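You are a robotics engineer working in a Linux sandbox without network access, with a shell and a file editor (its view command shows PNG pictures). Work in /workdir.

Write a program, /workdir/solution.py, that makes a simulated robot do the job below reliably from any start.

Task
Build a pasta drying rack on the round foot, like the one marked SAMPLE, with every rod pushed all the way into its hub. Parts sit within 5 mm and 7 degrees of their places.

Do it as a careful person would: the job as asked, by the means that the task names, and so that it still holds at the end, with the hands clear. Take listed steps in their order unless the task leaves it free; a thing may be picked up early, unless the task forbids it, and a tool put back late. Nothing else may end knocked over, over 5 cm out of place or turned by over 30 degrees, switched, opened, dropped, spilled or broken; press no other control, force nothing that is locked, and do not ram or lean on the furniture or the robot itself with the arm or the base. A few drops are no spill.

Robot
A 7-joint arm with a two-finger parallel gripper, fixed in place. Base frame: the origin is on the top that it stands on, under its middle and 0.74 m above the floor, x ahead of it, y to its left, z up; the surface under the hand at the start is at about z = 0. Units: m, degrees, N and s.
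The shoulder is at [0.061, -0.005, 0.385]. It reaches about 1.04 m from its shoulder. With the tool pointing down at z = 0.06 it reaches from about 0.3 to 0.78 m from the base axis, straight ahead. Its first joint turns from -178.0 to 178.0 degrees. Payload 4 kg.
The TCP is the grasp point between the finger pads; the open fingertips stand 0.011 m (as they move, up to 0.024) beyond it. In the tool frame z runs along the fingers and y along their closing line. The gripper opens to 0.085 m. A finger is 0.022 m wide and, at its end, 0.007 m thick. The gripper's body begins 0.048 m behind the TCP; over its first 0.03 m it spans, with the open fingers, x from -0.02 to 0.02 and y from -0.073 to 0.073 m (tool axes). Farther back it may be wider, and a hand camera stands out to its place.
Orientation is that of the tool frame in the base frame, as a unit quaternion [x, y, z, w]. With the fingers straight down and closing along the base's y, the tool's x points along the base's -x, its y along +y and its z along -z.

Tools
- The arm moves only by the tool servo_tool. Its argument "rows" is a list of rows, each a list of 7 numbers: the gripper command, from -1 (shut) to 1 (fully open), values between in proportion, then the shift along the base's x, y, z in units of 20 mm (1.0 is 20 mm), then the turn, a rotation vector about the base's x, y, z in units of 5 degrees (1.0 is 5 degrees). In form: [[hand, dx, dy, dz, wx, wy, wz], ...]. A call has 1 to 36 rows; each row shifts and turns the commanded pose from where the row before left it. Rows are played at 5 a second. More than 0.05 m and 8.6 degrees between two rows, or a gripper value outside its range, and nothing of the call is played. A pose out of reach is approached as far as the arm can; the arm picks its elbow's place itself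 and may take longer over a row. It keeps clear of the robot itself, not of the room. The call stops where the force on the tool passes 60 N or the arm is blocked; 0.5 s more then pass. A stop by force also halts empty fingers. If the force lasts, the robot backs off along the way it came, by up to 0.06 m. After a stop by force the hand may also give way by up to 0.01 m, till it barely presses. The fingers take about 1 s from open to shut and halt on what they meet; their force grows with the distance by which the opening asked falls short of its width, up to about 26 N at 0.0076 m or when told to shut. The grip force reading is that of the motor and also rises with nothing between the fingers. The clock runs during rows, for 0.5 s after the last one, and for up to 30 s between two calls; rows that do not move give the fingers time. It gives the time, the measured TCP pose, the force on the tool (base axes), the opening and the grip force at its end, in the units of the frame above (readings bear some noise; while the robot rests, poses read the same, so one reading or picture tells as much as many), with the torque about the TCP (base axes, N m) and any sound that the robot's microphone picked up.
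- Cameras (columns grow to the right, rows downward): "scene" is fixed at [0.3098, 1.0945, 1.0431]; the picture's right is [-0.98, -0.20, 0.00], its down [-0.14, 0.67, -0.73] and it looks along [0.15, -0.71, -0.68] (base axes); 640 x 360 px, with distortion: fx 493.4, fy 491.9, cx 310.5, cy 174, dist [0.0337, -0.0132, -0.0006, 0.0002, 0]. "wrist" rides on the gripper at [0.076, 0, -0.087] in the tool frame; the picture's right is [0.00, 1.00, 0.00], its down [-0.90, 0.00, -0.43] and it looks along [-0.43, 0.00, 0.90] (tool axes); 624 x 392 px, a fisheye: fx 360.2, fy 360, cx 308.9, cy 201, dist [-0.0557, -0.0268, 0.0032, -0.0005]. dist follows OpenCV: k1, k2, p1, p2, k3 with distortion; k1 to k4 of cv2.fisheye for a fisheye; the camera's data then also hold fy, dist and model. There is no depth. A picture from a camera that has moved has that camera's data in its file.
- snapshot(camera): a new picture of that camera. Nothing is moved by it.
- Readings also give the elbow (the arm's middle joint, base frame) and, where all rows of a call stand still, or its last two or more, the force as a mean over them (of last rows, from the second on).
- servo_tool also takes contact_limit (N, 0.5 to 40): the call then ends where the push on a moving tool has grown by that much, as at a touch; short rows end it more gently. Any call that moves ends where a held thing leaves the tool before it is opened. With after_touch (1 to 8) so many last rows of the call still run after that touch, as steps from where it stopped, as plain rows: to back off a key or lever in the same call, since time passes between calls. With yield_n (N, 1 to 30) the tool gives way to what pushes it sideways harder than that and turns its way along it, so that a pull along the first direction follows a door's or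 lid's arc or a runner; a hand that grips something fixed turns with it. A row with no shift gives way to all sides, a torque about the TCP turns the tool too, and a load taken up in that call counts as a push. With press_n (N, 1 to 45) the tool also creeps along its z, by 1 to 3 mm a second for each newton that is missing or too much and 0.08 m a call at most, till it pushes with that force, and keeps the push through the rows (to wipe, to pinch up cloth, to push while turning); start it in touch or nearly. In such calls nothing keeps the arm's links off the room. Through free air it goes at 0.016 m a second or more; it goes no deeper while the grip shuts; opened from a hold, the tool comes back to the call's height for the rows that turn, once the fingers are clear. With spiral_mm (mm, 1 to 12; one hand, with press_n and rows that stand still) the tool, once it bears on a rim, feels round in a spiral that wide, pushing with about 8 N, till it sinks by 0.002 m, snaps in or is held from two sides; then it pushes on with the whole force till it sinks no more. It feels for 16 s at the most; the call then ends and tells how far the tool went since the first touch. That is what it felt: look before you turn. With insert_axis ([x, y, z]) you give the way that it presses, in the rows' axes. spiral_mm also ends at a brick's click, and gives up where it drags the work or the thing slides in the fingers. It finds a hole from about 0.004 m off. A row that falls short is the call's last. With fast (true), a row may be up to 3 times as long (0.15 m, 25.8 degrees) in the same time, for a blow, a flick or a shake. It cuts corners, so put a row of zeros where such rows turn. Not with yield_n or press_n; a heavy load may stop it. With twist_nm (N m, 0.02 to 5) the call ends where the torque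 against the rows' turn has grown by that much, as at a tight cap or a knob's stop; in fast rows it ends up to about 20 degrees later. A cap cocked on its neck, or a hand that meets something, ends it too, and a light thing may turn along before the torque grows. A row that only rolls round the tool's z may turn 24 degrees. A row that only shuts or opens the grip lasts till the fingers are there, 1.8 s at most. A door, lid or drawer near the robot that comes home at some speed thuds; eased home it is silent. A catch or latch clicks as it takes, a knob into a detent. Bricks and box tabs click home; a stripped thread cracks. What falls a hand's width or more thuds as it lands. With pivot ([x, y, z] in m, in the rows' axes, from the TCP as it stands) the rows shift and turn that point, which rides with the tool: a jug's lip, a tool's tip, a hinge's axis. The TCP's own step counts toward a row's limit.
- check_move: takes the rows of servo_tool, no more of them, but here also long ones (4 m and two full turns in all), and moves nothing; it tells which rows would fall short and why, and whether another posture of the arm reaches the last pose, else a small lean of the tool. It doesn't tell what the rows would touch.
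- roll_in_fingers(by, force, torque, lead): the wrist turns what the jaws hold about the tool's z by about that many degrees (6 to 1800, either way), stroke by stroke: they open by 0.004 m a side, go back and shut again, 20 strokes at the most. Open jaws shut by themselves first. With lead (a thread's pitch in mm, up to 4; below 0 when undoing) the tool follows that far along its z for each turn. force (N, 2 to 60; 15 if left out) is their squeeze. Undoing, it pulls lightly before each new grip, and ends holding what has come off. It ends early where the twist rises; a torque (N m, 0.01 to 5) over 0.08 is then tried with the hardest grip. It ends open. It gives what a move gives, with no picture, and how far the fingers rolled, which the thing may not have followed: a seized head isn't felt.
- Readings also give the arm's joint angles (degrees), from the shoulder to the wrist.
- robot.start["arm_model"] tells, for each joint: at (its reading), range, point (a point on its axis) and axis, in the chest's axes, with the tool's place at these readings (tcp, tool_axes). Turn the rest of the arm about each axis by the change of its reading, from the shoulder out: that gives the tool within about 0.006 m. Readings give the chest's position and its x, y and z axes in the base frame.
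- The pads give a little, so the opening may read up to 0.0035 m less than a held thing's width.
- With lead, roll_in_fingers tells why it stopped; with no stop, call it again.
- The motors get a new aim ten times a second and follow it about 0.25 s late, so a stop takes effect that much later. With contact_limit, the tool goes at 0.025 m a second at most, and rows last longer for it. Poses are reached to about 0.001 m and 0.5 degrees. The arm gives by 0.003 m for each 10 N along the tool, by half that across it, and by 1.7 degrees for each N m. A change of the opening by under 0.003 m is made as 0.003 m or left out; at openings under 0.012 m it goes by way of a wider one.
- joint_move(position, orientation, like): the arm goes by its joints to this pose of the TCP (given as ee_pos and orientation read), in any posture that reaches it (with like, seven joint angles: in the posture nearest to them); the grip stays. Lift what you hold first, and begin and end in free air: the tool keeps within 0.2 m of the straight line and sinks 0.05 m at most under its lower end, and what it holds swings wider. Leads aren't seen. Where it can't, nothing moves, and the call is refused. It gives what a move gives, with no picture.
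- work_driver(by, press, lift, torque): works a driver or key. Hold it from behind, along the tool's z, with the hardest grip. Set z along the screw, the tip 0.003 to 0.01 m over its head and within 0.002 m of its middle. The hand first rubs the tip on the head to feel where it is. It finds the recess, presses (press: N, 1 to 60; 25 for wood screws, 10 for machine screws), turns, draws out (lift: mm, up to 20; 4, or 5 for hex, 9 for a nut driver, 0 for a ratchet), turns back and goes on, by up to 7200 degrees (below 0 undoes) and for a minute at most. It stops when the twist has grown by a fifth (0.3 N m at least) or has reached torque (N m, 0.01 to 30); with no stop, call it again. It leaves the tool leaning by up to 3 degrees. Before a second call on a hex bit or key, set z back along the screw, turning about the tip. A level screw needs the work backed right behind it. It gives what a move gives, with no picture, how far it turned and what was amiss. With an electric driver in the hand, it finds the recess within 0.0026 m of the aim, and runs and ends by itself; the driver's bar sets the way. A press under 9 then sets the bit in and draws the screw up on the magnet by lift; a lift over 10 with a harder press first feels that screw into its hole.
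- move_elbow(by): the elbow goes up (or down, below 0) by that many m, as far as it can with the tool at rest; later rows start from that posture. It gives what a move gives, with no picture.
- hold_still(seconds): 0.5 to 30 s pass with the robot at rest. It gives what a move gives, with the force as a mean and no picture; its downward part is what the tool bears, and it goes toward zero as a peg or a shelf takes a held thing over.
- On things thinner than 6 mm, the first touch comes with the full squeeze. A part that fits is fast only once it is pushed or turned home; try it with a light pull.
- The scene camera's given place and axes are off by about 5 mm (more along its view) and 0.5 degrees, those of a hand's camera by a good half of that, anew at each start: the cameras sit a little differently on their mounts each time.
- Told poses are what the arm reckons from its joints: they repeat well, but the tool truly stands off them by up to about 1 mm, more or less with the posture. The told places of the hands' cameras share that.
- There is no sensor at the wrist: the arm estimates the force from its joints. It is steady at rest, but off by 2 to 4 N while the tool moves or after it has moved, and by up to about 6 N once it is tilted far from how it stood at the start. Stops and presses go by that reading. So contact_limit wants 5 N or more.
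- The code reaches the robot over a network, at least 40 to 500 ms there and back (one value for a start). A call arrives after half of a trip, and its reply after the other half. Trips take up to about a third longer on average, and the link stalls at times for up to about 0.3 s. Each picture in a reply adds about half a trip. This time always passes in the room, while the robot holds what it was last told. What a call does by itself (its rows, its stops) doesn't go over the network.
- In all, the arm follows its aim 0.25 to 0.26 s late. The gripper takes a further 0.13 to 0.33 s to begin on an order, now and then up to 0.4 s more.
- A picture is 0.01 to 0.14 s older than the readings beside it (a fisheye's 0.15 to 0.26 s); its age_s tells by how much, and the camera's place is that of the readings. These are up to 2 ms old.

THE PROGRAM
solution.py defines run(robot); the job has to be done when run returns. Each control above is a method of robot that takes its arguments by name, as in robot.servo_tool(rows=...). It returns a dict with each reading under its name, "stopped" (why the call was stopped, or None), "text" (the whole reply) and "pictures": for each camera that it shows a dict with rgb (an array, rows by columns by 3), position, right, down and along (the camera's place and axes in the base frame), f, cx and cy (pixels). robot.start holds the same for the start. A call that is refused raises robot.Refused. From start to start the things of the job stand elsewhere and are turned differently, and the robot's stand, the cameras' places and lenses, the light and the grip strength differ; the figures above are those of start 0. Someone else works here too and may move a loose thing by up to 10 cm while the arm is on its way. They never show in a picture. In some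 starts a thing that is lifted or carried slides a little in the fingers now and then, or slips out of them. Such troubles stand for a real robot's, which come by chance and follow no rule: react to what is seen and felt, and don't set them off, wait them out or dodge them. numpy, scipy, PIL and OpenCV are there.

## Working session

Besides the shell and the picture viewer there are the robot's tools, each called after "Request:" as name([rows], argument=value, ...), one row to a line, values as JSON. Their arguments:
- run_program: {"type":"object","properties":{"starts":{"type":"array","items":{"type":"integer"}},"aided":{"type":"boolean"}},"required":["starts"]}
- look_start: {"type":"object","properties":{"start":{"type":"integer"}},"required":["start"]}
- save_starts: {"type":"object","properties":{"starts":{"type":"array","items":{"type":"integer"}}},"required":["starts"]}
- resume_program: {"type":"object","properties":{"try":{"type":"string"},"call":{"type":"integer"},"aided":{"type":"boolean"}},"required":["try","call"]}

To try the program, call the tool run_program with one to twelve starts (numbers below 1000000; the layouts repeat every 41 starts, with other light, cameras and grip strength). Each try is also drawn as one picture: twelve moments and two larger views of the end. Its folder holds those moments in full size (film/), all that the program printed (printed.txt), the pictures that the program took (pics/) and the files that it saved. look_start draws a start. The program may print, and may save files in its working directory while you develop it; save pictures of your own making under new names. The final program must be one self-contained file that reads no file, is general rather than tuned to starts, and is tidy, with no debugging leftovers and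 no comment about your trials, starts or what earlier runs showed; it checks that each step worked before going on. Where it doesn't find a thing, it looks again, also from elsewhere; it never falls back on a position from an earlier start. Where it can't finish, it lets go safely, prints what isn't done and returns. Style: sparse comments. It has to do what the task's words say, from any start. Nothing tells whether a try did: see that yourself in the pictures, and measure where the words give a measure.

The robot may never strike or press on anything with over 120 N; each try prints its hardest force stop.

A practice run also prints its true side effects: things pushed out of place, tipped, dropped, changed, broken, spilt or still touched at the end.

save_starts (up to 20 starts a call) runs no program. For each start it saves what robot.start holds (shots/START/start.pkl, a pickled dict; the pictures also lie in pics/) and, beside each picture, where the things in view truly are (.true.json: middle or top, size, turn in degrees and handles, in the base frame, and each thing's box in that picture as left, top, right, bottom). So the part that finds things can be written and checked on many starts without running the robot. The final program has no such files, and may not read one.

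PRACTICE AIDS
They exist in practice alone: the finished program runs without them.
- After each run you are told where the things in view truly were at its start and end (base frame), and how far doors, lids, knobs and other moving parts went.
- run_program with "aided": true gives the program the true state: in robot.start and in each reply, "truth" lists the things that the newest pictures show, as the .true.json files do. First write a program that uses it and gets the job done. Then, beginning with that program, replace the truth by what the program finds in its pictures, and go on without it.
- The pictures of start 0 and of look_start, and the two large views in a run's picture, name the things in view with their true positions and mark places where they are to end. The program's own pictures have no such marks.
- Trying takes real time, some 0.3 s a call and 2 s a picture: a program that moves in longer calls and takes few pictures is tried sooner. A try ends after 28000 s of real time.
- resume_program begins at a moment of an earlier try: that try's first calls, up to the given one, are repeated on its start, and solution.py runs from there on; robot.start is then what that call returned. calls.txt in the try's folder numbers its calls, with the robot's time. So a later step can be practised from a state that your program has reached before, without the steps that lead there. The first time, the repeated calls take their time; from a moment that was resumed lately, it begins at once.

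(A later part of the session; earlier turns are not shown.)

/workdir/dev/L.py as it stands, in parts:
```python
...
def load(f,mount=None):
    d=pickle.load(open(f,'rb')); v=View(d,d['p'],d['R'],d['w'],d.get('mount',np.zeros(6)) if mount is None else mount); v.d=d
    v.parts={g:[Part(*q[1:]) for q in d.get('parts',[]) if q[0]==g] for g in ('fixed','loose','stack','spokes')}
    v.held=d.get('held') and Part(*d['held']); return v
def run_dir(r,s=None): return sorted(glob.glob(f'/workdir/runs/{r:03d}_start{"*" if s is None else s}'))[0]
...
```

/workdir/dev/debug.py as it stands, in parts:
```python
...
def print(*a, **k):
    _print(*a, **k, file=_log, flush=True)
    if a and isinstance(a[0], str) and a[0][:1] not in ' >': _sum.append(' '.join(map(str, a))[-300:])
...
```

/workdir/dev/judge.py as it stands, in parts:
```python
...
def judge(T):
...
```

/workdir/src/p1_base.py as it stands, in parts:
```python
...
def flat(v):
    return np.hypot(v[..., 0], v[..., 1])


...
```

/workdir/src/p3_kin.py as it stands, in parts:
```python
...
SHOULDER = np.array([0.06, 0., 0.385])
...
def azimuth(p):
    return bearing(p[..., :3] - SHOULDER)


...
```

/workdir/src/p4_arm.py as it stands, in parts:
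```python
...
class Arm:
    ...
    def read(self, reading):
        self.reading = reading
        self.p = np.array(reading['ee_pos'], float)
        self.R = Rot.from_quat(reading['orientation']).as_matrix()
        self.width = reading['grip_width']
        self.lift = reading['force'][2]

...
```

```bash
cd /workdir && sed -n 401,800p src/p5_job.py
```

```text
            if cost_at(part.p) > 4:
                spots = self.free_spots(part, 0.04)
                spots = spots[flat(spots - foot.p) > 0.27][:60:2]
                if len(spots):
                    self.shift(part, min(spots, key=lambda spot: cost_at(spot) + 5 * flat(spot - part.p)))

    # ------------------------------------------------------------ stacking

    def seat_choice(self, part, angles, seat, extra=()):
        headings = seat.yaw + PEG_TURN.get(part.kind, 0) + np.arange(4) * 90
        return self.place_costs(part, angles, seat.p, headings, self.room([part], extra))

    def refresh_top(self, views):
        """Measures the top of the stack again; tells whether it is about where it was."""
        top = self.stack[-1]
        starts = [(0, 0, 0), (0.006, 0, 0), (-0.006, 0, 0), (0, 0.006, 0), (0, -0.006, 0)]
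        quality, found = measure(top, views, [0.004, 0.004, 0], [0, 0, 0], starts=starts)
        if quality > 0.45:
            top.p = found.p
        return quality > 0.45

    def sight(self, pose):
        """Measures the held part and the top of the stack in one picture."""
        self.go(pose)
        view = self.look()
        if not self.feel(view):
            raise Trouble(f'the {self.held.kind} is not seen properly in the fingers')
        if not self.refresh_top([view]):
            raise Trouble('the rack is not where it was')

    def fetch(self, part, costs):
        """Picks a part up and lifts it; one that is awkward to take is first moved to a better place."""
        angles = grasp_angles(part)
        if np.isinf((self.pick_costs(part, angles) + costs(part, angles)).min()):
            part = self.shift(part, self.parking(part))
        self.pick(part, lambda angles: costs(part, angles))
        self.lift()

    def add_part(self, kind):
        arm, below = self.arm, self.stack[-1]
        part = min(self.of_kind(kind) or [self.seek(kind)], key=lambda part: flat(part.p - below.p))
        while not part.upright:
            part = self.shift(part, self.parking(part))
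        self.fetch(part, lambda part, angles: self.seat_choice(part, angles, seat_on(below, kind)))
        seat = seat_on(below, kind)
        headings = seat.yaw + PEG_TURN.get(kind, 0) + np.arange(4) * 90
        poses = placings(self.held, seat.p, grid(headings, [level_pitch(self.held)], [0]))
        cost = self.seat_costs(poses, self.room(), self.span)
        if np.isinf(cost.min()):
            raise Trouble(f'the {kind} sits badly in the fingers')
        pose = poses[cost.argmin()]
        sights = np.array([moved(pose, 0.045 * UP - back * toward(pose[3])) for back in (0.05, 0.04, 0.025)])
        for offset in ((0, 0), (0, 0), (0.0025, 0), (-0.0025, 0), (0, 0.0025), (0, -0.0025)):
            self.sight(sights[np.argmin(posture(sights)[2].clip(0.85))])
            if self.find_socket(seat_on(below, kind).p + spin(UP * pose[3])[:, :2] @ offset, pose[3]):
                break
        else:
            raise Trouble(f'the {kind} did not go onto its peg')
        self.straighten()
        if not self.check_seat(self.let_go()):
            raise Trouble(f'the {kind} does not sit on its peg')

    def find_socket(self, point, heading):
        """Tries the held part on the peg at several turns, and pushes it home at the one where it sinks most."""
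        arm = self.arm

        def pose_at(turn):
            return placings(self.held, point, [[heading + turn, level_pitch(self.held), 0]])[0]

        def rise():
            self.line(np.r_[arm.pose[:2], max(arm.pose[2], pose_at(0)[2] + 0.019), arm.pose[3:]])

        def peck(turn):
            pose = pose_at(turn)
            rise()
            self.line(np.r_[pose[:2], arm.pose[2], pose[3:]], 0.015)
            self.line(moved(pose, 0.018 * UP), 0.012, rest=1)
            self.line(moved(pose, -0.002 * UP), 0.0015, rest=1, contact_limit=13)
            return arm.p[2] - pose[2]

        heights = {}
        for turn in range(-44, 47, 4) if self.held.kind == 'knob' else (0, 4, -4, 8, -8):
            heights[turn] = peck(turn)
            if heights[turn] < 0.0105:
                break
        best = min(heights, key=heights.get)
        if 0.002 < heights[best] < max(0.0105, np.median(list(heights.values())) - 0.001):
            if best != turn:
                peck(best)
            self.line(moved(pose_at(best), -0.01 * UP), 0.0015, rest=1, contact_limit=32)
            self.feel(self.look())
        if self.carried().p[2] < point[2] + 0.008:
            return True
        rise()
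        return False

    def straighten(self):
        """With the newest part still held, takes the lean and twist out of the stack."""
        arm, part, twist = self.arm, self.carried(), 0.
        if part.kind == 'knob':
            view = self.look()
            rods = [rod for (level, _), rod in self.spokes.items() if level == len(self.stack) - 1]
            turns = [wrap(bearing(found.axis) - bearing(rod.axis)) for rod in rods
                     for quality, found in [fit_spoke(rod, [view])] if quality > 0.5]
            twist = np.clip(np.median(turns or [0]), -6, 6)
        lean = at(self.stack[0].p - part.p, 0)
        lean *= np.clip(1 - 0.001 / (flat(lean) + 1e-9), 0, 0.005 / (flat(lean) + 1e-9))
        self.line(placings(self.held, part.p + lean + 0.0005 * UP, [arm.pose[3:] - [twist, 0, 0]])[0], 0.002, rest=1)

    def check_seat(self, part):
        """Looks whether a part sits on the top peg, and presses it home if it is only part of the way."""
        seat = seat_on(self.stack[-1], part.kind)
        for press in range(3):
            starts = [(0, 0, z) for z in (0, 0.007, PEG_H)]
            quality, found = measure(Part(part.kind, at(part.p, seat.p[2])), [self.look()], [0.001, 0.001, 0.004], [0, 0, 0], starts=starts)
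            height = found.p[2] - seat.p[2]
            if quality < 0.45:
                self.lost.append(part)
                return False
            if height > 0.009 or press == 2 or height < 0.0025 and (press or part.kind != 'knob'):
                break
            self.press_down(found)
        if height > 0.0045:
            self.loose.append(found)
            return False
        yaw = seat.yaw + wrap(part.yaw - seat.yaw, 90) / 2 * (part.kind != 'knob')
        self.stack.append(Part.standing(part.kind, at(part.p, seat.p[2]), yaw))
        return True

    def press_down(self, part):
        """Presses on a part's top with the shut fingers, and comes back."""
        arm, back = self.arm, self.arm.pose
        top = part.point(HEIGHT[part.kind] + PEG_H * (part.kind in PEG_TURN))
        poses = backed(poses_at(top, grid([back[3]], PITCHES, [0])), tip_depth(0))
        pose = poses[np.argmin(self.seat_costs(poses, self.room(), 0.) + 4 * lean_cost(poses))]
        arm.grip(0.006)
        self.line(moved(pose, 0.03 * UP))
        self.line(moved(pose, 0.008 * UP), 0.01)
        self.line(moved(pose, -0.025 * UP), 0.0015, rest=1, contact_limit=40)
        self.line(moved(pose, 0.03 * UP), 0.01)
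        arm.opening = 0.07
        self.line(back, rest=4)

    # ------------------------------------------------------------ the rods

    def add_rod(self, level, hole):
        hub, rolls = self.stack[level], np.arange(-40, 41, 10)
        home = spoke(hub, hole)
        started = [rod for rod in self.of_kind('rod') if np.linalg.norm(rod.p - home.p) < 0.025]
        room = self.room(started)
        by_pitch = entry_costs(home, grid(PITCHES, rolls), room).reshape(len(PITCHES), -1).min(1)

        def costs(rod, angles):
            return by_pitch[np.searchsorted(PITCHES, angles[:, 1])]

        def rating(rod):
            angles = grasp_angles(rod)
            cost = min((self.pick_costs(rod, angles) + costs(rod, angles)).min(), 99)
            return cost / 4 + 12 * flat(rod.p - hub.p) - 9 * (not rod.cradled and self.setbacks < 3) + 3 * self.variety(1)[0]

        def pose_at(out, up=0., side=0.):
            rod = spoke(hub, hole)
            point = rod.point(-out) + up * UP + side * rod.R[:, 0]
            return placings(self.held, point, [[bearing(rod.axis), level_pitch(self.held), roll]])[0]

        if started:
            self.pick(started[0], lambda angles: np.where(toward(angles[:, 0]) @ home.axis > 0, 0, np.inf))
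            roll = self.arm.pose[5]
            self.feel(self.look())
            self.line(pose_at(0.013), 0.002)
        else:
            self.fetch(min(self.of_kind('rod') or [self.seek('rod')], key=rating), costs)
            cost = entry_costs(home, grid([level_pitch(self.held)], rolls), room)
            if np.isinf(cost.min()):
                raise Trouble('the rod sits badly in the fingers')
            roll = rolls[cost.argmin()]
            self.enter_hole(hub, pose_at)
        self.push_home(hub, pose_at)
        self.let_go()
        self.spokes[level, hole] = spoke(hub, hole)
        if not self.check_spoke((level, hole), [self.look()], 0.004):
            raise Trouble('a rod did not stay in its hole')

    def enter_hole(self, hub, pose_at):
        """Leans the rod's tip on the hub under the hole and slides it up till the hub slips over it."""
        for side in (0, 0, 0.002, -0.002):
            self.sight(pose_at(*SIGHT))
            self.line(pose_at(0.034, SIGHT[1] - 0.01))
            self.line(pose_at(0.028, -0.003, side), 0.015, rest=2)
            way = [(out, -3) for out in (24, 20, 17, 15)] + [(15, up) for up in np.arange(-2.5, 3.1, 0.5)] + [(14, 1.5), (13, 0)]
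            self.trace([pose_at(out / 1000, up / 1000, side) for out, up in way])
            if self.tip_gap(hub) < 0.0165:
                return
            self.line(pose_at(0.04, 0, side), 0.004)
            self.line(pose_at(0.04, SIGHT[1] - 0.01))
        raise Trouble('a rod did not go into its hole')

    def push_home(self, hub, pose_at):
        """Pushes the rod to the end of its hole, rocking it up and down so that it does not bind."""
        out, end = 0.013, -0.002
        for rock in (0.001, 0.002, 0.003):
            outs = np.r_[np.linspace(out, end, 13)[1:], np.full(4, end)]
            self.trace([pose_at(o, rock * np.sin(np.pi / 4 * (k + 1))) for k, o in enumerate(outs)])
            gap = self.tip_gap(hub)
            if gap < 0.002:
                break
            out, end = end, end - 0.002
        if gap > 0.0035:
            self.line(pose_at(0.045), 0.003)
            raise Trouble('a rod did not go all the way in')
        self.line(pose_at(-0.0005), 0.002, rest=1)

    def tip_gap(self, hub):
        """How far the held rod's tip is from the end of its hole, going by where the hub is seen."""
        view = self.look()
        rod = self.held.carried_to(view.p, view.R)
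        starts = [(0, 0, z) for z in (0, 0.003, 0.006, 0.009, -0.003)] + [(x, 0, 0.004) for x in (-0.003, 0.003)]
        axes = Part.lying('rod', rod.p, bearing(rod.axis)).R
        quality, found = measure(hub, [view], [0.005, 0, 0.01], [0, 0, 0], axes, starts=starts)
        return (found.p - rod.point(ROD_HALF)) @ axes[:, 2] - HOLE_END if quality > 0.3 else np.inf

    def check_spoke(self, key, views, tolerance):
        """Tells whether a rod is in place; if not, it counts as loose or lost again."""
        home = spoke(self.stack[key[0]], key[1])
        wood, seen = np.array([view.read(view.wood, home.point(np.linspace(-0.07, 0.03, 20)[:, None]) - 0.004 * UP) for view in views]).swapaxes(0, 1)
        quality, rod = fit_spoke(home, views)
        if quality > 0.55 and (home.p - rod.p) @ home.axis > tolerance:
            self.loose.append(rod)
        elif quality < 0.4 and ((1 - wood) * seen).sum() > 0.35 * seen.sum() + 1:
            self.lost.append(home)
        else:
            return True
        del self.spokes[key]
        return False

    # ------------------------------------------------------------ checking and recovering

    def check_rack(self):
        """Looks whether the rack stands where it did, with all its rods in."""
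        foot, top = self.stack[0], self.stack[-1]
        views = self.look_twice(top.point(HEIGHT[top.kind]), 0.18)
        if not self.refresh_top(views):
            places = find_standing('foot', views, 3, self.taken(foot), (foot.p, 0.13))
            quality, found = max((fit_standing(top.kind, views, at(spot, top.p[2])) for _, spot in places),
                                 key=lambda f: f[0], default=(0, None))
            if quality < 0.45:
                raise Trouble('the rack was not found again')
            turn, pivot = spin(UP * wrap(found.yaw - top.yaw, 90) * (top.kind != 'knob')), top.p
            for part in self.stack + list(self.spokes.values()):
                part.p, part.R = found.p + turn @ (part.p - pivot), turn @ part.R
        for key in list(self.spokes):
            self.check_spoke(key, views, 0.0045)

    def retrieve(self, part):
        """Finds a lost part again: on the rack, if it was lost there, or else on the table."""
        level, hole = self.pending()[0]
        if hole is not None and np.linalg.norm(part.p - spoke(self.stack[level], hole).p) < 0.022:
            self.spokes[level, hole] = spoke(self.stack[level], hole)
            self.check_spoke((level, hole), self.look_twice(part.p, 0.14), 0.003)
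        elif hole is None and level and np.linalg.norm(part.p - seat_on(self.stack[-1], part.kind).p) < 0.022:
            self.look_at(part.point(HEIGHT[part.kind]), 0.1)
            self.check_seat(part)
        else:
            self.seek(part.kind, part.middle)
            return
        for missing in self.lost:
            missing.p = at(missing.p, 0)

    def free_hand(self):
        arm = self.arm
        self.look()
        if self.held:
            self.set_down(self.parking(self.carried()))
        else:
            arm.grip(min(gape(self.span), 0.085))
            if self.room().check(arm.pose[None], self.hand())[0][0] < 0.02:
                self.line(backed(arm.pose, 0.05), 0.012)

    def recover(self):
        self.free_hand()
        if self.stack:
            self.check_rack()
        while self.lost:
            self.retrieve(self.lost.pop())

    def attempt(self, step):
        for self.setbacks in range(8):
            try:
                if self.setbacks:
                    self.recover()
                return step()
            except (Trouble, self.robot.Refused) as trouble:
                print(f'Setback: {trouble}.')
        raise Trouble('too many setbacks')

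    def pending(self):
        """What is left to do, in order, as (level, hole); without a hole it is the level's own part."""
        steps = [(level, hole) for level, kind in enumerate(ORDER) for hole in (None, 0, 2, 1, 3)[:5 if kind == 'hub' else 1]]
        return [(level, hole) for level, hole in steps if (level >= len(self.stack) if hole is None else (level, hole) not in self.spokes)]

    def advance(self):
        for level, hole in self.pending()[:1]:
            if hole is None:
                self.add_part(ORDER[level])
            else:
                self.add_rod(level, hole)

    def build(self):
        for step in (self.survey, self.take_stock, self.place_foot, self.clear_site):
            self.attempt(step)
        for _ in range(40):
            if not self.pending():
                self.attempt(self.check_rack)
            if not self.pending():
                return
            self.attempt(self.advance)


def run(robot):
    job = Job(robot)
    try:
        job.build()
    except Trouble as trouble:
        print(f'Giving up: {trouble}.')
        with contextlib.suppress(Trouble, robot.Refused):
            job.free_hand()
    left = [ORDER[level] if hole is None else f'a rod of hub {level - 1}' for level, hole in job.pending()]
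    print(f'Not in place: {", ".join(left)}.' if left else 'The rack is built.')
```

```bash
cd /workdir && cat dev/debug.py dev/x.py dev/restore.py dev/judge.py dev/ed.py dev/L.py dev/sv.py; ls runs | tail -20
```

```text
import pickle, time, traceback
np.set_printoptions(precision=4, suppress=True, linewidth=200)
_n = [0]; _J = [None]
_print = print; _log = open('log.txt', 'w'); _sum = []
def print(*a, **k):
    _print(*a, **k, file=_log, flush=True)
    if a and isinstance(a[0], str) and a[0][:1] not in ' >': _sum.append(' '.join(map(str, a))[-300:])
def _fmt(a):
    if isinstance(a, Part): return f'{a.kind}{(a.p*1e3).round(1)}y{(bearing(a.axis) if a.kind=="rod" else a.yaw):.1f}' + (f' ax{a.axis.round(3)}' if abs(a.axis[1]) < 1e-2 and abs(a.axis[2]) < 0.99999 and abs(a.axis[0])>1e-4 else '')
    if isinstance(a, (float, np.floating)): return f'{a:.4f}'
    if isinstance(a, (list, tuple)): return '[' + ','.join(_fmt(x) for x in a[:3]) + ']'
    if isinstance(a, View): return f'v{getattr(a, "n", "")}'
    if callable(a): return 'f'
    return str(a)
def _wrap(cls, name, pre=False, extra=None):
    f = getattr(cls, name)
    def g(self, *a, **k):
        if pre: print(f'> {name}', *map(_fmt, a), f't={self.arm.reading["time_s"]:.0f}')
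        r = f(self, *a, **k)
        if not pre or extra: print(f'  {name}', *map(_fmt, a), '->', _fmt(r), extra(self) if extra else '')
        return r
    setattr(cls, name, g)
def _look(self, f=Job.look):
    v = f(self); v.n = _n[0]; _n[0] += 1; _J[0] = self
    d = dict(v.lens); d.update(p=v.p, R=v.R, w=v.opening, mount=self.mount, q=self.arm.reading['joint angles'], truth=_T[0],
        parts=[(g, q.kind, q.p.copy(), q.R.copy()) for g in ('fixed', 'loose', 'stack', 'spokes') for q in (getattr(self, g) if g != 'spokes' else self.spokes.values())], keys=list(self.spokes), cradled=[q.cradled for q in self.loose], span=self.span, middle=self.middle, call=_T[1], held=self.held and (self.held.kind, self.held.p.copy(), self.held.R.copy()))
    pickle.dump(d, open(f'v{v.n}.pkl', 'wb')); return v
Job.look = _look
_T = [None, 0]
_quiet = [0]
def _hush(name):
    f = globals()[name]
    def g(*a, **k):
        _quiet[0] += 1
        try: r = f(*a, **k)
        finally: _quiet[0] -= 1
        print(f'    {name}', *map(_fmt, a), '->', _fmt(r), (r[1].axis.round(2), ((r[1].p - a[0].p) @ a[0].axis * -1e3).round(1) if name == 'fit_spoke' else '') if r[1] else '')
        return r
    globals()[name] = g
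_hush('fit_spoke'); _hush('fit_fallen')
def _measure(part, views, *a, f=measure, **k):
    q, p = f(part, views, *a, **k)
    if not k.get('peg') and not _quiet[0]: print(f'      m {_fmt(views)} q{q:.2f} {_fmt(p)} d{((p.p-part.p)*1e3).round(1)}' + (' tilt %.1f' % np.degrees(np.arccos(np.clip(p.axis @ part.axis, -1, 1)))))
    return q, p
measure = _measure
def _play(self, poses, rest=0, f=Arm.play, **o):
    r = f(self, poses, rest, **o)
    if not r or o: print('    play', r, str(self.reading['stopped'])[:50], 'miss', ((self.p - poses[-1][:3]) * 1e3).round(1), 'pose', poses[-1][3:].round(1), 'F', self.reading['force'], '' if r else self.reading['joint angles'])
    return r
Arm.play = _play
for _m in ('survey', 'take_stock', 'place_foot', 'clear_site', 'add_part', 'add_rod', 'shift', 'seek', 'recover', 'check_rack', 'identify', 'press_down', 'retrieve', 'straighten'):
    if hasattr(Job, _m): _wrap(Job, _m, True)
_wrap(Job, 'tip_gap')
_wrap(Job, 'pick', False, lambda s: f'w={s.arm.width} pose={s.arm.pose.round(3)} q={s.arm.reading["joint angles"]} {_fmt(s.held)}')
_wrap(Job, 'feel', False, lambda s: f'{_fmt(s.held)} lp={level_pitch(s.held):.1f}')
_wrap(Job, 'let_go', False, lambda s: f'pose={s.arm.pose.round(3)} q={s.arm.reading["joint angles"]}')
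class _Spy:
    def __init__(s, r): s.r = r
    def __getattr__(s, n):
        a = getattr(s.r, n)
        if n not in ('snapshot', 'servo_tool', 'move_elbow'): return a
        def g(**k):
            o = a(**k); _T[1] += 1
            if n == 'snapshot': _T[0] = o.get('truth')
            return o
        return g
def run(robot, f=run):
    try: f(_Spy(robot))
    except Exception: print(traceback.format_exc()[-900:])
    print('END', _J[0].arm.reading['time_s'], 'pics', _n[0]); _print('\n'.join(_sum)[-900:])
exec(open('/workdir/dev/restore.py').read())
def run(robot):
  try:
    j = restore(_Spy(robot), '/workdir/runs/024_start18/v57.pkl'); a = j.arm; hub = j.stack[-1]; roll = round(a.pose[5])
    def pose_at(out, up=0., side=0., pitch=0., yaw=0.):
        rod = spoke(hub, 2)
        return placings(Part('rod', j.held.point(0.07)), rod.point(0.07 - out / 1e3) + up / 1e3 * UP + side / 1e3 * rod.R[:, 0], [[bearing(rod.axis) + yaw, level_pitch(j.held) + pitch, roll]])[0]
    v = j.look(); j.feel(v); j.refresh_top([v]); print('roll', roll, level_pitch(j.held))
    j.line(pose_at(34, 48)); j.line(pose_at(28, -3), 0.015, rest=2)
    j.trace([pose_at(o, u) for o, u in [(24, -3), (20, -3), (17, -3), (15, -3)] + [(15, u) for u in np.arange(-2.5, 3.1, .5)] + [(14, 1.5), (13, 0)]])
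    print('in', j.tip_gap(hub))
    for rock in (1, 0):
      for dip in (0, 1.5, 3):
        out = []
        for u in (-1.5, -0.5, 0.5, 1.5):
            outs = np.r_[np.linspace(13, -2, 13)[1:], np.full(4, -2)]
            j.line(pose_at(13, u, 0, -dip), 0.002)
            j.trace([pose_at(o, u + rock * np.sin(np.pi / 4 * (k + 1)), 0, -dip) for k, o in enumerate(outs)])
            g = j.tip_gap(hub); T = [t for t in _T[0] if t['centre'][2] > 0.15][:2]
            out.append(f'u{u}: {g * 1e3:.1f}/{(flat(np.subtract(T[0]["centre"], T[1]["centre"])) - .088) * 1e3:.1f} t{T[0]["tilt"]},{T[1]["tilt"]}')
            j.line(pose_at(13, u, 0, -dip), 0.002); j.line(pose_at(13, -1.5), 0.002); j.line(pose_at(13), 0.002)
        v = j.look(); j.feel(v); j.refresh_top([v]); print(f'rock {rock} dip {dip}', *out, round(level_pitch(j.held), 1))
  except Exception: print(traceback.format_exc()[-900:])
  _print('\n'.join(_sum))

def restore(robot, f):
    import os
    j = Job(robot); d = pickle.load(open(f, 'rb')); j.mount = d['mount']; _J[0] = j
    P = {g: [Part(*q[1:]) for q in d['parts'] if q[0] == g] for g in ('fixed', 'loose', 'stack', 'spokes')}
    j.fixed, j.loose, j.stack = P['fixed'], P['loose'], P['stack']
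    j.spokes = dict(zip(d.get('keys', [(l, h) for l in (2, 3, 4) for h in (0, 2, 1, 3)]), P['spokes']))
    for q, c in zip(j.loose, d.get('cradled', [q.kind == 'rod' for q in j.loose])): q.cradled = c
    j.held = d['held'] and Part(*d['held']); j.middle = d.get('middle', azimuth((j.stack or j.of_kind('foot'))[0].p))
    j.span = d.get('span', j.arm.width)
    for i in range(7):
        e = pickle.load(open(os.path.dirname(f) + f'/v{i}.pkl', 'rb')); j.maps.append(View(e, e['p'], e['R'], e['w'], j.mount))
    return j
exec(open('dev/L.py').read())
def judge(T):
    foot=[t for t in T if 'foot' in t['name']]
    if not foot: return 'no foot'
    f=foot[0]; c=np.array(f['centre']); out=[]
    for t in sorted(T,key=lambda t:t['centre'][2]):
        p=np.array(t['centre'])
        if p[2]<0.09: continue
        lev=round((p[2]-0.2)/0.046) if p[2]>0.15 else 0
        dy=wrap(t['yaw']-f['yaw']-30*lev,90)
        if 'rod' in t['name']:
            a=wrap(bearing(p-c)-f['yaw']-30*lev,90)
            out.append(f"r{lev}[{(flat(p-c)-0.088)*1e3:+.0f},{np.radians(a)*88:+.0f},{dy:+.0f}°]")
        else: out.append(f"{t['name'][5:]}[{flat(p-c)*1e3:.0f},{dy:+.0f}°]")
    return ' '.join(out)
if __name__=='__main__':
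    for a in sys.argv[1:]:
        r,s,*n=map(int,a.split(':')); n=n[0] if n else len(glob.glob(run_dir(r,s)+'/v*.pkl'))-1
        print(a,judge(pickle.load(open(f'{run_dir(r,s)}/v{n}.pkl','rb'))['truth']))
def sub(f, a, b):
    f = '/workdir/' + (f if '/' in f else 'src/' + f + '.py'); s = open(f).read(); assert s.count(a) == 1, (f, s.count(a), a); open(f, 'w').write(s.replace(a, b))
import glob,pickle,os,sys,time,json
for f in 'p1_base p2_cam p2b_find p2c_fit p3_kin p4_arm p5_job'.split(): exec(compile(open(f'/workdir/src/{f}.py').read(),f,'exec'))
np.set_printoptions(precision=4,suppress=True,linewidth=200)
def load(f,mount=None):
    d=pickle.load(open(f,'rb')); v=View(d,d['p'],d['R'],d['w'],d.get('mount',np.zeros(6)) if mount is None else mount); v.d=d
    v.parts={g:[Part(*q[1:]) for q in d.get('parts',[]) if q[0]==g] for g in ('fixed','loose','stack','spokes')}
    v.held=d.get('held') and Part(*d['held']); return v
def run_dir(r,s=None): return sorted(glob.glob(f'/workdir/runs/{r:03d}_start{"*" if s is None else s}'))[0]
def lv(r,s,n): return load(f'{run_dir(r,s)}/v{n}.pkl')
DIRS=sorted(d for d in glob.glob('/workdir/runs/01[56]_start*') if os.path.exists(d+'/rod.pkl'))
def tile(ims,cols,out='/workdir/pics/a.png'):
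    h=max(i.shape[0] for i in ims);w=max(i.shape[1] for i in ims)
    ims=[np.pad(i if i.ndim==3 else np.dstack([i]*3),((0,h-i.shape[0]),(0,w-i.shape[1]),(0,0))) for i in ims]
    while len(ims)%cols: ims.append(ims[0]*0)
    cv2.imwrite(out,np.vstack([np.hstack(ims[k:k+cols]) for k in range(0,len(ims),cols)]))
def zoom(v,P,half=80,s=4,gamma=1):
    u=v.pixels(np.asarray(P,float)) if len(P)==3 else P; x0,y0=int(u[0]-half),int(u[1]-half)
    M=np.array([[s,0,-x0*s+(s-1)/2],[0,s,-y0*s+(s-1)/2]],float)
    im=cv2.warpAffine((255*(v.rgb[:,:,::-1]/255)**gamma).astype(np.uint8),M,(int(2*half*s),int(2*half*s)),flags=cv2.INTER_CUBIC)
    def dots(Q,col=(0,0,255),r=1):
        for q in v.pixels(Q)@M[:,:2].T+M[:,2]: cv2.circle(im,tuple((q*16).astype(int).tolist()),int(r*16),col,-1,cv2.LINE_AA,4)
    return im,dots
def overlay(v,parts,c=(312,196),half=196,s=1.3):
    im,dots=zoom(v,c,half,s)
    for q,col in zip(parts,itertools.cycle([(0,0,255),(255,0,0),(255,0,255)])):
        P=q.p+outline(q.kind,(v.eye-q.p)@q.R)[0]@q.R.T
        dots(P[v.sees(P,v.pixels(P))],col,1.2)
    return im
def fixpose(v,v0):
    e,A=lens_frame(v.lens); v.R=A.T@np.array([[0,1,0],[-.9026,0,-.4305],[-.4305,0,.9026]]); v.p=e-v.R@[.076,0,-.0855]; return v
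exec(open('dev/L.py').read())
ims=[]
for a in sys.argv[2:]:
    r,s,n=map(int,a.split(':')); v=lv(r,s,n)
    P=([v.held.carried_to(v.p,v.R)] if v.held else [])+v.parts['stack'][-1:]
    if sys.argv[1]=='z': ims.append(overlay(v,P,(312,130),130,2))
    elif sys.argv[1]=='raw': ims.append(v.rgb[:,:,::-1].astype(np.uint8).copy())
    else: ims.append(overlay(v,P+v.parts['loose']+v.parts['spokes'],(312,312),312,1)[:392].copy())
    cv2.putText(ims[-1],a,(5,20),0,.6,(255,255,0),2)
tile(ims,3 if len(ims)!=4 else 2)
016_start6
016_start9
017_start3
018_start3
019_start10
019_start14
019_start3
019_start6
020_start14
021_start10
022_start10
023_start10
024_start0
024_start14
024_start18
024_start3
024_start34
024_start39
025_start18
026_start18
```

View /workdir/start0/pics/000_scene.png

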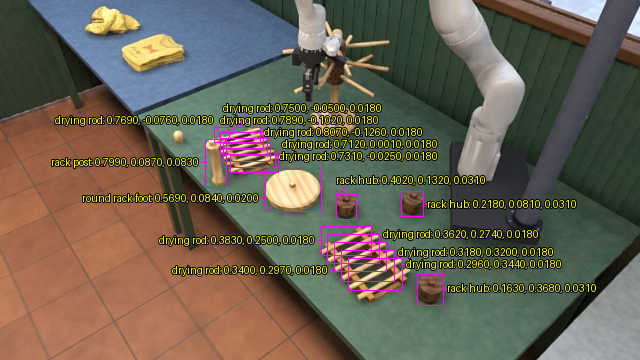

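```bash
cd /workdir && cat runs/025_start18/printed.txt; echo; cat runs/026_start18/printed.txt; grep -h tip_gap runs/024_start34/log.txt | awk '{print $NF}' | tr '\n' ' '; echo; grep -h tip_gap runs/024_start14/log.txt | awk '{print $NF}' | tr '\n' ' '; echo; grep -h tip_gap runs/024_start3/log.txt | awk '{print $NF}' | tr '\n' ' '; python dev/judge.py 24:34 24:14; cat dev/lay.py | head -40; ls shots | head -50
```

```text
roll 0 -1.796842916836722
in 0.012832917076547344
u0 s0 p0 y0 13.5 [([0.278, 0.329, 0.205], -137.0, 3), ([0.21, 0.403, 0.205], 42.0, 90)]
u-1 s0 p0 y0 13.2 [([0.278, 0.329, 0.205], -138.0, 2), ([0.21, 0.404, 0.203], 43.0, 91)]
u1 s0 p0 y0 3.6 [([0.273, 0.334, 0.205], -137.0, 2), ([0.211, 0.402, 0.203], 43.0, 91)]
u2 s0 p0 y0 9.7 [([0.276, 0.33, 0.206], -138.0, 4), ([0.21, 0.402, 0.204], 43.0, 91)]
u0 s1 p0 y0 4.2 [([0.273, 0.334, 0.205], -138.0, 2), ([0.212, 0.403, 0.202], 43.0, 91)]
u0 s-1 p0 y0 3.8 [([0.272, 0.334, 0.205], -137.0, 2), ([0.21, 0.401, 0.203], 43.0, 91)]
u0 s2 p0 y0 6.9 [([0.275, 0.334, 0.205], -138.0, 2), ([0.212, 0.404, 0.203], 43.0, 91)]
u0 s-2 p0 y0 4.9 [([0.272, 0.333, 0.205], -137.0, 2), ([0.209, 0.401, 0.203], 43.0, 91)]
u0 s0 p2 y0 8.9 [([0.275, 0.331, 0.205], -138.0, 2), ([0.21, 0.403, 0.2], 45.0, 93)]
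u0 s0 p-2 y0 4.5 [([0.272, 0.334, 0.205], -138.0, 1), ([0.21, 0.402, 0.205], 42.0, 89)]
u0 s0 p0 y2 5.1 [([0.273, 0.334, 0.205], -138.0, 2), ([0.209, 0.401, 0.203], 45.0, 91)]
u0 s0 p0 y-2 4.5 [([0.273, 0.334, 0.205], -138.0, 2), ([0.213, 0.404, 0.203], 41.0, 91)]
u1 s0 p-2 y0 5.1 [([0.273, 0.334, 0.206], -137.0, 3), ([0.21, 0.403, 0.206], 42.0, 89)]
u-1 s0 p2 y0 6.5 [([0.274, 0.333, 0.205], -137.0, 1), ([0.21, 0.403, 0.199], 44.0, 93)]
u0 s0 p0 y0 5.1 [([0.273, 0.334, 0.205], -138.0, 2), ([0.21, 0.403, 0.203], 43.0, 91)]

roll 0 -1.6971485588661837
in 0.012897993297092101
rock 1 dip 0 u-1.5: 8.5/8.3 t3,92 u-0.5: 0.2/0.5 t1,91 u0.5: 3.2/3.3 t2,91 u1.5: 8.9/8.3 t4,91 -3.0
rock 1 dip 1.5 u-1.5: 12.1/4.0 t3,90 u-0.5: 8.6/0.5 t2,91 u0.5: 8.8/-0.2 t2,90 u1.5: inf/6.1 t4,91 -3.8
rock 1 dip 3 u-1.5: inf/2.6 t3,89 u-0.5: inf/0.5 t2,89 u0.5: inf/0.5 t2,89 u1.5: inf/-0.3 t3,89 -3.6
rock 0 dip 0 u-1.5: 5.2/0.5 t0,93 u-0.5: inf/5.4 t1,93 u0.5: inf/10.4 t2,93 u1.5: inf/13.2 t5,93 -3.9
rock 0 dip 1.5 u-1.5: 4.6/4.0 t0,91 u-0.5: inf/5.4 t2,91 u0.5: 5.0/6.1 t2,91 u1.5: inf/8.9 t4,91 -5.6
rock 0 dip 3 u-1.5: inf/19.6 t3,88 u-0.5: inf/19.6 t2,88 u0.5: inf/20.3 t2,88 u1.5: inf/12.5 t0,88 -7.6
0.0142 0.0002 0.0135 0.0006 0.0130 0.0003 0.0127 0.0005 0.0127 0.0003 0.0140 0.0005 0.0140 0.0001 0.0132 0.0004 0.0132 0.0005 0.0132 0.0004 0.0133 0.0001 0.0185 0.0123 0.0004 
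0.0133 0.0002 0.0130 0.0003 0.0128 0.0003 0.0139 0.0082 0.0059 0.0056 0.0136 0.0003 0.0129 0.0080 0.0058 inf 0.0131 0.0000 0.0126 0.0002 0.0134 0.0002 0.0134 0.0002 0.0133 0.0004 0.0124 0.0002 0.0120 0.0078 0.0001 0.0125 0.0001 
0.0127 0.0000 0.0127 0.0002 0.0126 0.0004 0.0132 0.0003 0.0130 0.0001 0.0135 0.0039 0.0005 0.0132 0.0002 0.0138 0.0003 0.0130 0.0001 0.0139 0.0002 0.0130 0.0002 0.0196 0.0131 0.0003 24:34 post[0,+0°] r0[+1,+3,+3°] r0[+1,-1,+0°] r0[+0,-2,+0°] r0[-0,-0,+0°] hub[0,-1°] r1[+0,-3,-1°] r1[-0,-2,+0°] r1[+1,-2,-2°] hub[0,-1°] r2[+1,-4,-4°] r2[-1,-2,+0°] r2[+0,-0,+0°] r2[+0,-2,+0°] hub[1,-1°]
24:14 post[0,+1°] r0[-0,+0,+1°] r0[+0,+4,+5°] r0[+1,+2,+1°] r0[+1,+2,+0°] hub[1,+1°] r1[+1,+0,-2°] r1[-0,+1,+2°] r1[+1,-1,+0°] r1[-1,+0,-1°] hub[1,+1°] r2[+1,-0,+0°] r2[-1,+2,+0°] r2[-1,-1,-1°] hub[1,+1°]
import sys; sys.path.insert(0,'dev')
from geo import *
ims=[]
for i in range(40):
    s=pickle.load(open(f'shots/{i}/start.pkl','rb')); c=s['pictures']['scene']
    X,Y=np.meshgrid(np.linspace(1.0,-0.3,260),np.linspace(0.85,-0.85,340),indexing='ij')
    uv=proj(c,np.stack([X,Y,0*X+0.01],-1)).astype(np.float32)
    im=cv2.remap(c['rgb'][:,:,::-1],uv[...,0],uv[...,1],cv2.INTER_LINEAR)
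    f=lambda p:(int((0.85-p[1])*200),int((1-p[0])*200))
    cv2.circle(im,f([0.06,0]),10,(0,0,255),1);cv2.circle(im,f([0.06,0]),144,(0,0,255),1);cv2.circle(im,f(s['ee_pos']),4,(255,0,255),-1)
    cv2.putText(im,str(i),(5,20),0,0.6,(0,255,255),2); ims.append(im)
    print(i,c['rgb'].shape,c['f'],s['pictures']['wrist']['f'],s['pictures']['wrist']['rgb'].shape, s['chest position'], s['joint angles'], s['orientation'])
cv2.imwrite('pics/lay.png',np.vstack([np.hstack(ims[k:k+6]) for k in range(0,36,6)]))
0
1
10
11
12
13
14
15
16
17
18
19
2
20
21
22
23
24
25
26
27
28
29
3
30
31
32
33
34
35
36
37
38
39
4
5
6
7
8
9
```

```bash
cd /workdir && python - <<'E'
exec(open('dev/judge.py').read().split("if __name__")[0])
for s in (34,):
    n=len(glob.glob(run_dir(24,s)+'/v*.pkl')); last=None
    for i in range(30,n):
        d=pickle.load(open(f'{run_dir(24,s)}/v{i}.pkl','rb'))
        j=judge(d['truth'])
        if not d['held'] and 'r0' in j and j!=last: print(i,j); last=j
E
```

```text
39 post[0,+0°] r0[+1,-1,-1°] hub[0,-1°]
45 post[0,+0°] r0[+1,-1,-1°] r0[-0,-0,+0°] hub[0,-1°]
51 post[0,+0°] r0[+1,-1,+0°] r0[+1,-1,+0°] r0[+0,+1,+1°] hub[0,+0°]
57 post[0,+0°] r0[+1,-1,-1°] r0[+0,-2,+0°] r0[+0,-2,+0°] r0[-0,-0,+0°] hub[0,-1°]
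61 post[0,+0°] r0[+1,-1,-1°] r0[+0,-2,+0°] r0[+0,-2,+0°] r0[-0,-0,+1°] hub[0,-1°] hub[0,+0°]
67 post[0,+0°] r0[-0,+1,+1°] r0[+1,-1,+0°] r0[+1,-1,+0°] r0[-0,-0,+1°] hub[0,+0°] r1[-0,+0,+0°] hub[1,+0°]
73 post[0,+0°] r0[+0,+2,+2°] r0[+1,-1,+0°] r0[+1,-1,+0°] r0[-0,-0,+1°] hub[0,-1°] r1[+0,-0,-1°] hub[1,-1°]
79 post[1,+0°] r0[+0,+3,+3°] r0[+1,-1,+0°] r0[+1,-1,+0°] r0[-0,-0,+1°] hub[0,+0°] r1[+0,-0,+0°] r1[+1,-1,-1°] hub[0,-1°]
85 post[0,+0°] r0[+0,+3,+3°] r0[+1,-1,+0°] r0[+1,-1,+0°] r0[-0,-0,+1°] hub[0,+0°] r1[+0,-0,+0°] r1[+0,-0,+0°] r1[+0,-0,-1°] hub[0,+0°]
89 post[0,+0°] r0[+0,+3,+3°] r0[+1,-1,+0°] r0[+1,-1,+0°] r0[-0,-0,+1°] hub[0,+0°] r1[-0,-2,+0°] r1[+0,-0,+0°] r1[+0,-0,-1°] hub[0,+0°] hub[0,+0°]
95 post[0,+0°] r0[+0,+3,+3°] r0[+1,-1,+0°] r0[+1,-1,+0°] r0[-0,-0,+1°] hub[0,+0°] r1[-0,-2,-1°] r1[+0,-0,+0°] r1[+0,-0,-1°] hub[0,+0°] r2[+0,-0,+0°] hub[0,+0°]
101 post[0,+0°] r0[+0,+3,+3°] r0[+1,-1,+0°] r0[+1,-1,+0°] r0[-0,-0,+1°] hub[0,+0°] r1[-0,-2,-1°] r1[+1,-1,+0°] r1[+1,-1,-1°] hub[0,-1°] r2[+0,-1,+0°] r2[+0,-1,+0°] hub[0,-1°]
107 post[0,+0°] r0[+0,+3,+3°] r0[+1,-1,+0°] r0[+1,-1,+0°] r0[-0,-0,+1°] hub[0,+0°] r1[-0,-2,-1°] r1[+0,-0,+0°] r1[+1,-1,-1°] hub[0,+0°] r2[+0,-0,+0°] r2[+0,-1,+0°] r2[+0,-0,+0°] hub[0,+0°]
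115 post[0,+0°] r0[+0,+3,+3°] r0[+1,-1,+0°] r0[+1,-1,+0°] r0[-0,-0,+1°] hub[1,+0°] r1[+0,-3,-1°] r1[+1,+0,+0°] r1[+0,-0,-1°] hub[0,+0°] r2[+0,-2,-1°] r2[+0,-1,+0°] r2[+0,-1,+0°] r2[+0,-1,+0°] hub[0,-1°]
122 post[0,+0°] r0[+1,+3,+3°] r0[+1,-1,+0°] r0[+0,-2,+0°] r0[-0,-0,+0°] hub[0,-1°] r1[+0,-3,-1°] r1[+1,-1,+0°] r1[+1,-2,-2°] hub[0,-1°] r2[+1,-5,-4°] r2[+0,-1,+0°] r2[+0,-1,+0°] r2[+0,-2,-1°] hub[0,-1°]
123 post[0,+0°] r0[+1,+3,+3°] r0[+1,-1,+0°] r0[+0,-2,+0°] r0[-0,-0,+0°] hub[0,-1°] r1[+0,-3,-1°] r1[-0,-2,+0°] r1[+1,-2,-2°] hub[0,-1°] r2[+1,-4,-4°] r2[-1,-2,+0°] r2[+0,-0,+0°] r2[+0,-2,+0°] hub[1,-1°]
```

```bash
cd /workdir && tail -16 runs/024_start34/log.txt | cut -c1-170; tail -16 runs/024_start14/log.txt | cut -c1-170; n=$(ls runs/024_start14/v*.pkl | wc -l); python dev/sv.py o 24:34:122 24:34:123 24:14:$((n-2)) 24:14:$((n-1))
```

```text
> check_rack t=931
      m [v124,v125] q0.97 knob[230.2 247.  312.5]y123.6 d[ 0.9  0.1 -0. ] tilt 0.0
    fit_spoke rod[302.4 295.1 203.5]y-146.3 [v124,v125] -> [1.0000,rod[301.1 298.8 200.4]y-143.3] (array([-0.8 , -0.6 ,  0.04]), np.float64(0.9))
    fit_spoke rod[156.  197.5 203.5]y33.7 [v124,v125] -> [1.0000,rod[156.5 197.5 200.3]y34.0] (array([0.83, 0.56, 0.05]), np.float64(-0.4))
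    fit_spoke rod[180.4 319.6 203.5]y-56.3 [v124,v125] -> [0.9792,rod[180.9 320.6 200.3]y-57.0] (array([ 0.54, -0.84,  0.05]), np.float64(0.6))
    fit_spoke rod[278.  173.1 203.5]y123.7 [v124,v125] -> [1.0000,rod[278.6 173.4 200.1]y124.2] (array([-0.56,  0.83,  0.05]), np.float64(0.0))
    fit_spoke rod[268.4 325.7 249.5]y-116.5 [v124,v125] -> [1.0000,rod[269.7 325.7 246.4]y-117.4] (array([-0.46, -0.89,  0.04]), np.float64(0.6))
    fit_spoke rod[190.  168.1 249.5]y63.5 [v124,v125] -> [1.0000,rod[190.1 168.  246.1]y63.7] (array([0.44, 0.9 , 0.05]), np.float64(0.1))
    fit_spoke rod[150.4 286.1 249.5]y-26.5 [v124,v125] -> [1.0000,rod[151.3 286.3 246.5]y-27.0] (array([ 0.89, -0.45,  0.04]), np.float64(-0.7))
    fit_spoke rod[308.  207.7 249.5]y153.5 [v124,v125] -> [1.0000,rod[307.4 206.6 246.4]y152.5] (array([-0.89,  0.46,  0.04]), np.float64(0.0))
    fit_spoke rod[225.1 334.4 295.5]y-86.4 [v124,v125] -> [1.0000,rod[225.6 335.  292.4]y-86.9] (array([ 0.05, -1.  ,  0.04]), np.float64(0.6))
    fit_spoke rod[236.  158.8 295.5]y93.6 [v124,v125] -> [1.0000,rod[235.8 158.6 292.1]y93.6] (array([-0.06,  1.  ,  0.05]), np.float64(0.2))
    fit_spoke rod[142.7 241.1 295.5]y3.6 [v124,v125] -> [1.0000,rod[142.9 242.1 292.8]y2.9] (array([1.  , 0.05, 0.04]), np.float64(-0.3))
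    fit_spoke rod[318.4 252.1 295.5]y-176.4 [v124,v125] -> [0.9796,rod[318.2 248.8 292.4]y-179.0] (array([-1.  , -0.02,  0.04]), np.float64(-0.4))
The rack is built.
END 941.1 pics 126
> check_rack t=951
      m [v139,v140] q1.00 knob[ 336.6 -101.3  312.5]y109.9 d[-1.4  1.3  0. ] tilt 0.0
    fit_spoke rod[418.2 -71.1 203.5]y-160.3 [v139,v140] -> [1.0000,rod[418.5 -70.3 200.4]y-159.8] (array([-0.94, -0.34,  0.04]), np.float64(0.6))
    fit_spoke rod[ 252.5 -130.5  203.5]y19.7 [v139,v140] -> [1.0000,rod[ 253.8 -133.1  200.7]y21.9] (array([0.93, 0.37, 0.04]), np.float64(-0.4))
    fit_spoke rod[305.6 -18.  203.5]y-70.3 [v139,v140] -> [1.0000,rod[306.1 -19.  200.9]y-70.3] (array([ 0.34, -0.94,  0.04]), np.float64(-1.1))
    fit_spoke rod[ 365.  -183.7  203.5]y109.7 [v139,v140] -> [1.0000,rod[ 365.4 -184.4  200.3]y109.9] (array([-0.34,  0.94,  0.05]), np.float64(0.8))
    fit_spoke rod[392.2 -33.6 249.5]y-130.1 [v139,v140] -> [1.0000,rod[393.9 -34.1 246.3]y-131.3] (array([-0.66, -0.75,  0.05]), np.float64(0.7))
    fit_spoke rod[ 278.8 -168.2  249.5]y49.9 [v139,v140] -> [1.0000,rod[ 278.  -167.4  246.4]y48.7] (array([0.66, 0.75, 0.04]), np.float64(-0.1))
    fit_spoke rod[268.2 -44.2 249.5]y-40.1 [v139,v140] -> [1.0000,rod[268.9 -45.4 246.9]y-39.6] (array([ 0.77, -0.64,  0.04]), np.float64(-1.4))
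    fit_spoke rod[ 402.8 -157.6  249.5]y139.9 [v139,v140] -> [0.9792,rod[ 401.4 -160.1  246.4]y137.7] (array([-0.74,  0.67,  0.05]), np.float64(0.6))
    fit_spoke rod[351.2 -14.4 295.5]y-100.1 [v139,v140] -> [1.0000,rod[352.1 -15.6 292.6]y-100.8] (array([-0.19, -0.98,  0.04]), np.float64(-1.1))
    fit_spoke rod[ 320.5 -187.7  295.5]y79.9 [v139,v140] -> [0.9592,rod[ 320.1 -187.4  292.3]y79.5] (array([0.18, 0.98, 0.05]), np.float64(-0.1))
    fit_spoke rod[249.2 -85.7 295.5]y-10.1 [v139,v140] -> [1.0000,rod[249.9 -83.4 292.5]y-12.0] (array([ 0.98, -0.21,  0.04]), np.float64(-0.3))
    fit_spoke rod[ 422.5 -116.4  295.5]y169.9 [v139,v140] -> [1.0000,rod[ 423.2 -116.8  292.4]y169.7] (array([-0.98,  0.18,  0.04]), np.float64(0.7))
The rack is built.
END 960.1 pics 141
```

View /workdir/pics/a.png

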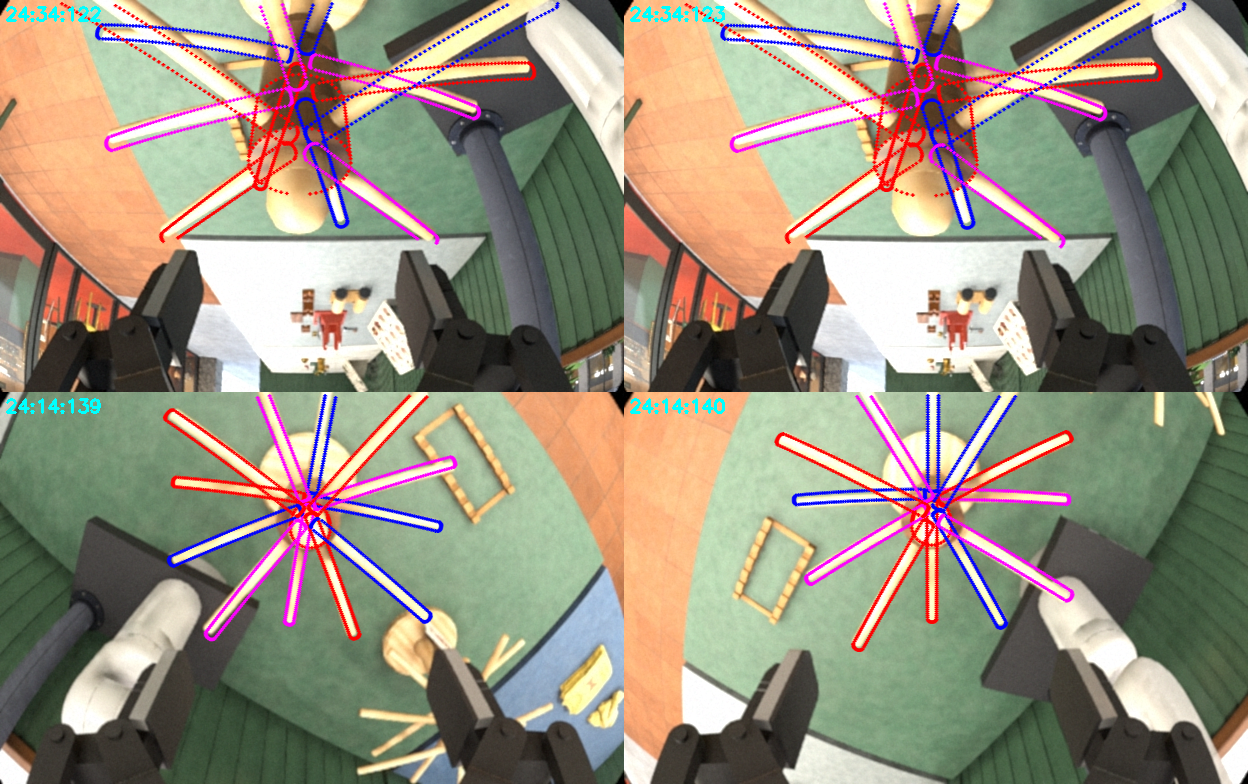

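```bash
cd /workdir && for s in 34 14 3; do grep -h "fit_spoke" runs/024_start$s/log.txt | grep -v ",v" | sed -E 's/.*\[(v[0-9]+)\] -> \[([0-9.]{4}).*float64\((.*)\)\).*/\1:\2:\3/' | tr '\n' ' '; echo; done; grep -h "q=\[" runs/024_start3/log.txt | sed -E 's/.*q=(\[[^]]*\]).*/\1/' | tr '\n' ' '
```

```text
v39:1.00:0.5 v45:1.00:-0.0 v51:0.79:0.3 v57:0.95:0.3 v67:0.79:-1.1 v73:1.00:-0.1 v79:0.62:-0.4 v85:1.00:0.2 v95:1.00:-0.6 v101:1.00:0.0 v107:0.87:-0.9 v115:1.00:0.8 v121:0.84:0.9 v121:0.00:-0.1 v121:0.91:-0.1 v121:0.00:-0.1 
v34:1.00:-0.1 v40:1.00:1.5 v46:1.00:-0.2 v63:0.91:-1.0 v84:0.89:-0.5 v90:1.00:1.6 v96:1.00:-0.8 v102:1.00:1.4 v112:1.00:0.0 v118:1.00:0.9 v125:1.00:1.8 v131:0.87:0.4 v136:0.00:-0.1 v136:0.00:-0.1 v136:0.21:-0.5 v136:0.91:0.7 
v34:0.68:1.1 v40:1.00:2.2 v46:1.00:0.2 v52:1.00:1.4 v62:1.00:-0.3 v69:1.00:-0.2 v75:1.00:-0.6 v81:0.93:0.4 v91:1.00:0.9 v97:1.00:0.8 v103:1.00:0.1 v111:1.00:0.9 v116:0.40:-1.5 v116:0.36:0.6 v116:0.00:-0.1 v116:0.00:-0.1 
[-3.3, 49.5, 0.1, 113.0, 3.2, 25.0, 8.6] [-3.5, 40.6, -0.4, 111.0, 2.9, 35.8, 8.9] [-16.3, 44.7, -9.0, 85.4, 8.3, 50.4, 43.6] [-8.5, 18.7, -4.9, 111.8, 2.0, 49.6, 10.8] [14.4, 46.1, -3.1, 114.9, -3.6, 25.7, -27.3] [-7.5, 19.6, -9.7, 100.7, 8.2, 65.9, 32.6] [-22.0, 59.1, 2.0, 87.5, 12.9, 27.7, 27.8] [6.1, 34.8, 39.3, 92.6, -38.0, 76.8, -126.6] [13.3, 62.6, -7.7, 78.2, -5.0, 39.3, 3.9] [-8.2, 9.9, -1.2, 119.7, 0.6, 51.4, 14.7] [-23.7, 60.7, 3.5, 82.6, 8.7, 30.4, 33.6] [21.1, 15.5, 19.3, 112.6, -6.6, 52.7, -80.1] [13.9, 60.2, -12.2, 87.6, 2.5, 24.9, -5.2] [-50.6, 28.2, -42.8, 102.0, 13.7, 59.7, 102.1] [4.5, 69.7, -13.2, 55.1, 27.2, 76.2, 27.6] [1.4, 23.2, -19.5, 91.2, 24.9, 84.2, 41.0] [-34.5, 60.6, -5.9, 84.3, 15.4, 23.4, 35.0] [16.7, 32.3, 30.0, 80.8, -16.4, 84.0, -126.3] [16.3, 60.6, -13.7, 86.8, 6.6, 25.0, -12.0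] [-33.7, 5.2, -16.0, 115.8, -4.1, 56.2, 58.1] [-34.1, 62.4, -1.7, 78.4, 5.5, 26.8, 45.3] [16.3, 4.8, 5.2, 116.1, 7.3, 56.2, -66.8] [20.3, 60.8, -12.8, 85.8, 6.1, 25.0, -15.2] [-34.4, 37.6, -45.3, 79.5, 24.8, 86.3, 115.9] [35.3, 49.4, -21.5, 111.3, 38.1, 26.4, 17.7] [-38.9, 13.4, -41.8, 94.5, 8.5, 75.6, 94.1] [23.8, 61.4, -12.8, 84.0, 7.5, 25.9, -19.4] [29.9, 17.6, 26.0, 91.9, -1.1, 75.3, -116.4] [-35.7, 64.8, -0.7, 71.7, 2.2, 31.3, 49.7] [-39.3, 9.7, -19.0, 101.9, -4.4, 69.0, 90.5] [37.8, 62.5, -3.3, 77.6, 10.8, 33.4, -31.6] [6.5, -4.0, 3.6, 116.3, 3.9, 61.0, -26.2] [-35.9, 72.8, 11.2, 50.7, -20.8, 54.1, 65.9] [-4.7, 34.3, -18.5, 70.7, 22.5, 94.2, 142.9] [-4.3, 70.6, 15.1, 56.9, -16.0, 62.1, 8.9] [-10.6, 5.0, -13.6, 100.7, 8.0, 69.6, 124.7] 
```

```bash
cd /workdir && python - <<'E'
exec(open('dev/L.py').read())
for i in range(40):
    T=json.load(open(glob.glob(f'shots/{i}/pics/*scene*.true.json')[0]))
    T=T if isinstance(T,list) else T[list(T)[0]]
    if i==0: print(T[0])
    P=lambda n:[np.array(t.get('centre',t.get('middle'))) for t in T if n in t['name']]
    f=lambda ps:' '.join(f'{flat(p-SHOULDER):.2f}@{azimuth(p):.0f}' for p in ps)
    r=P('rod')
    print(i,'foot',f(P('foot')),'| post',f(P('post')),'| hub',f(P('hub')),'| knob',f(P('knob')),'| rods',f'{min(flat(p-SHOULDER) for p in r):.2f}-{max(flat(p-SHOULDER) for p in r):.2f} {min(map(azimuth,r)):.0f}..{max(map(azimuth,r)):.0f}')
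E
```

```text
Traceback (most recent call last):
  File "<stdin>", line 5, in <module>
TypeError: 'float' object is not subscriptable
```

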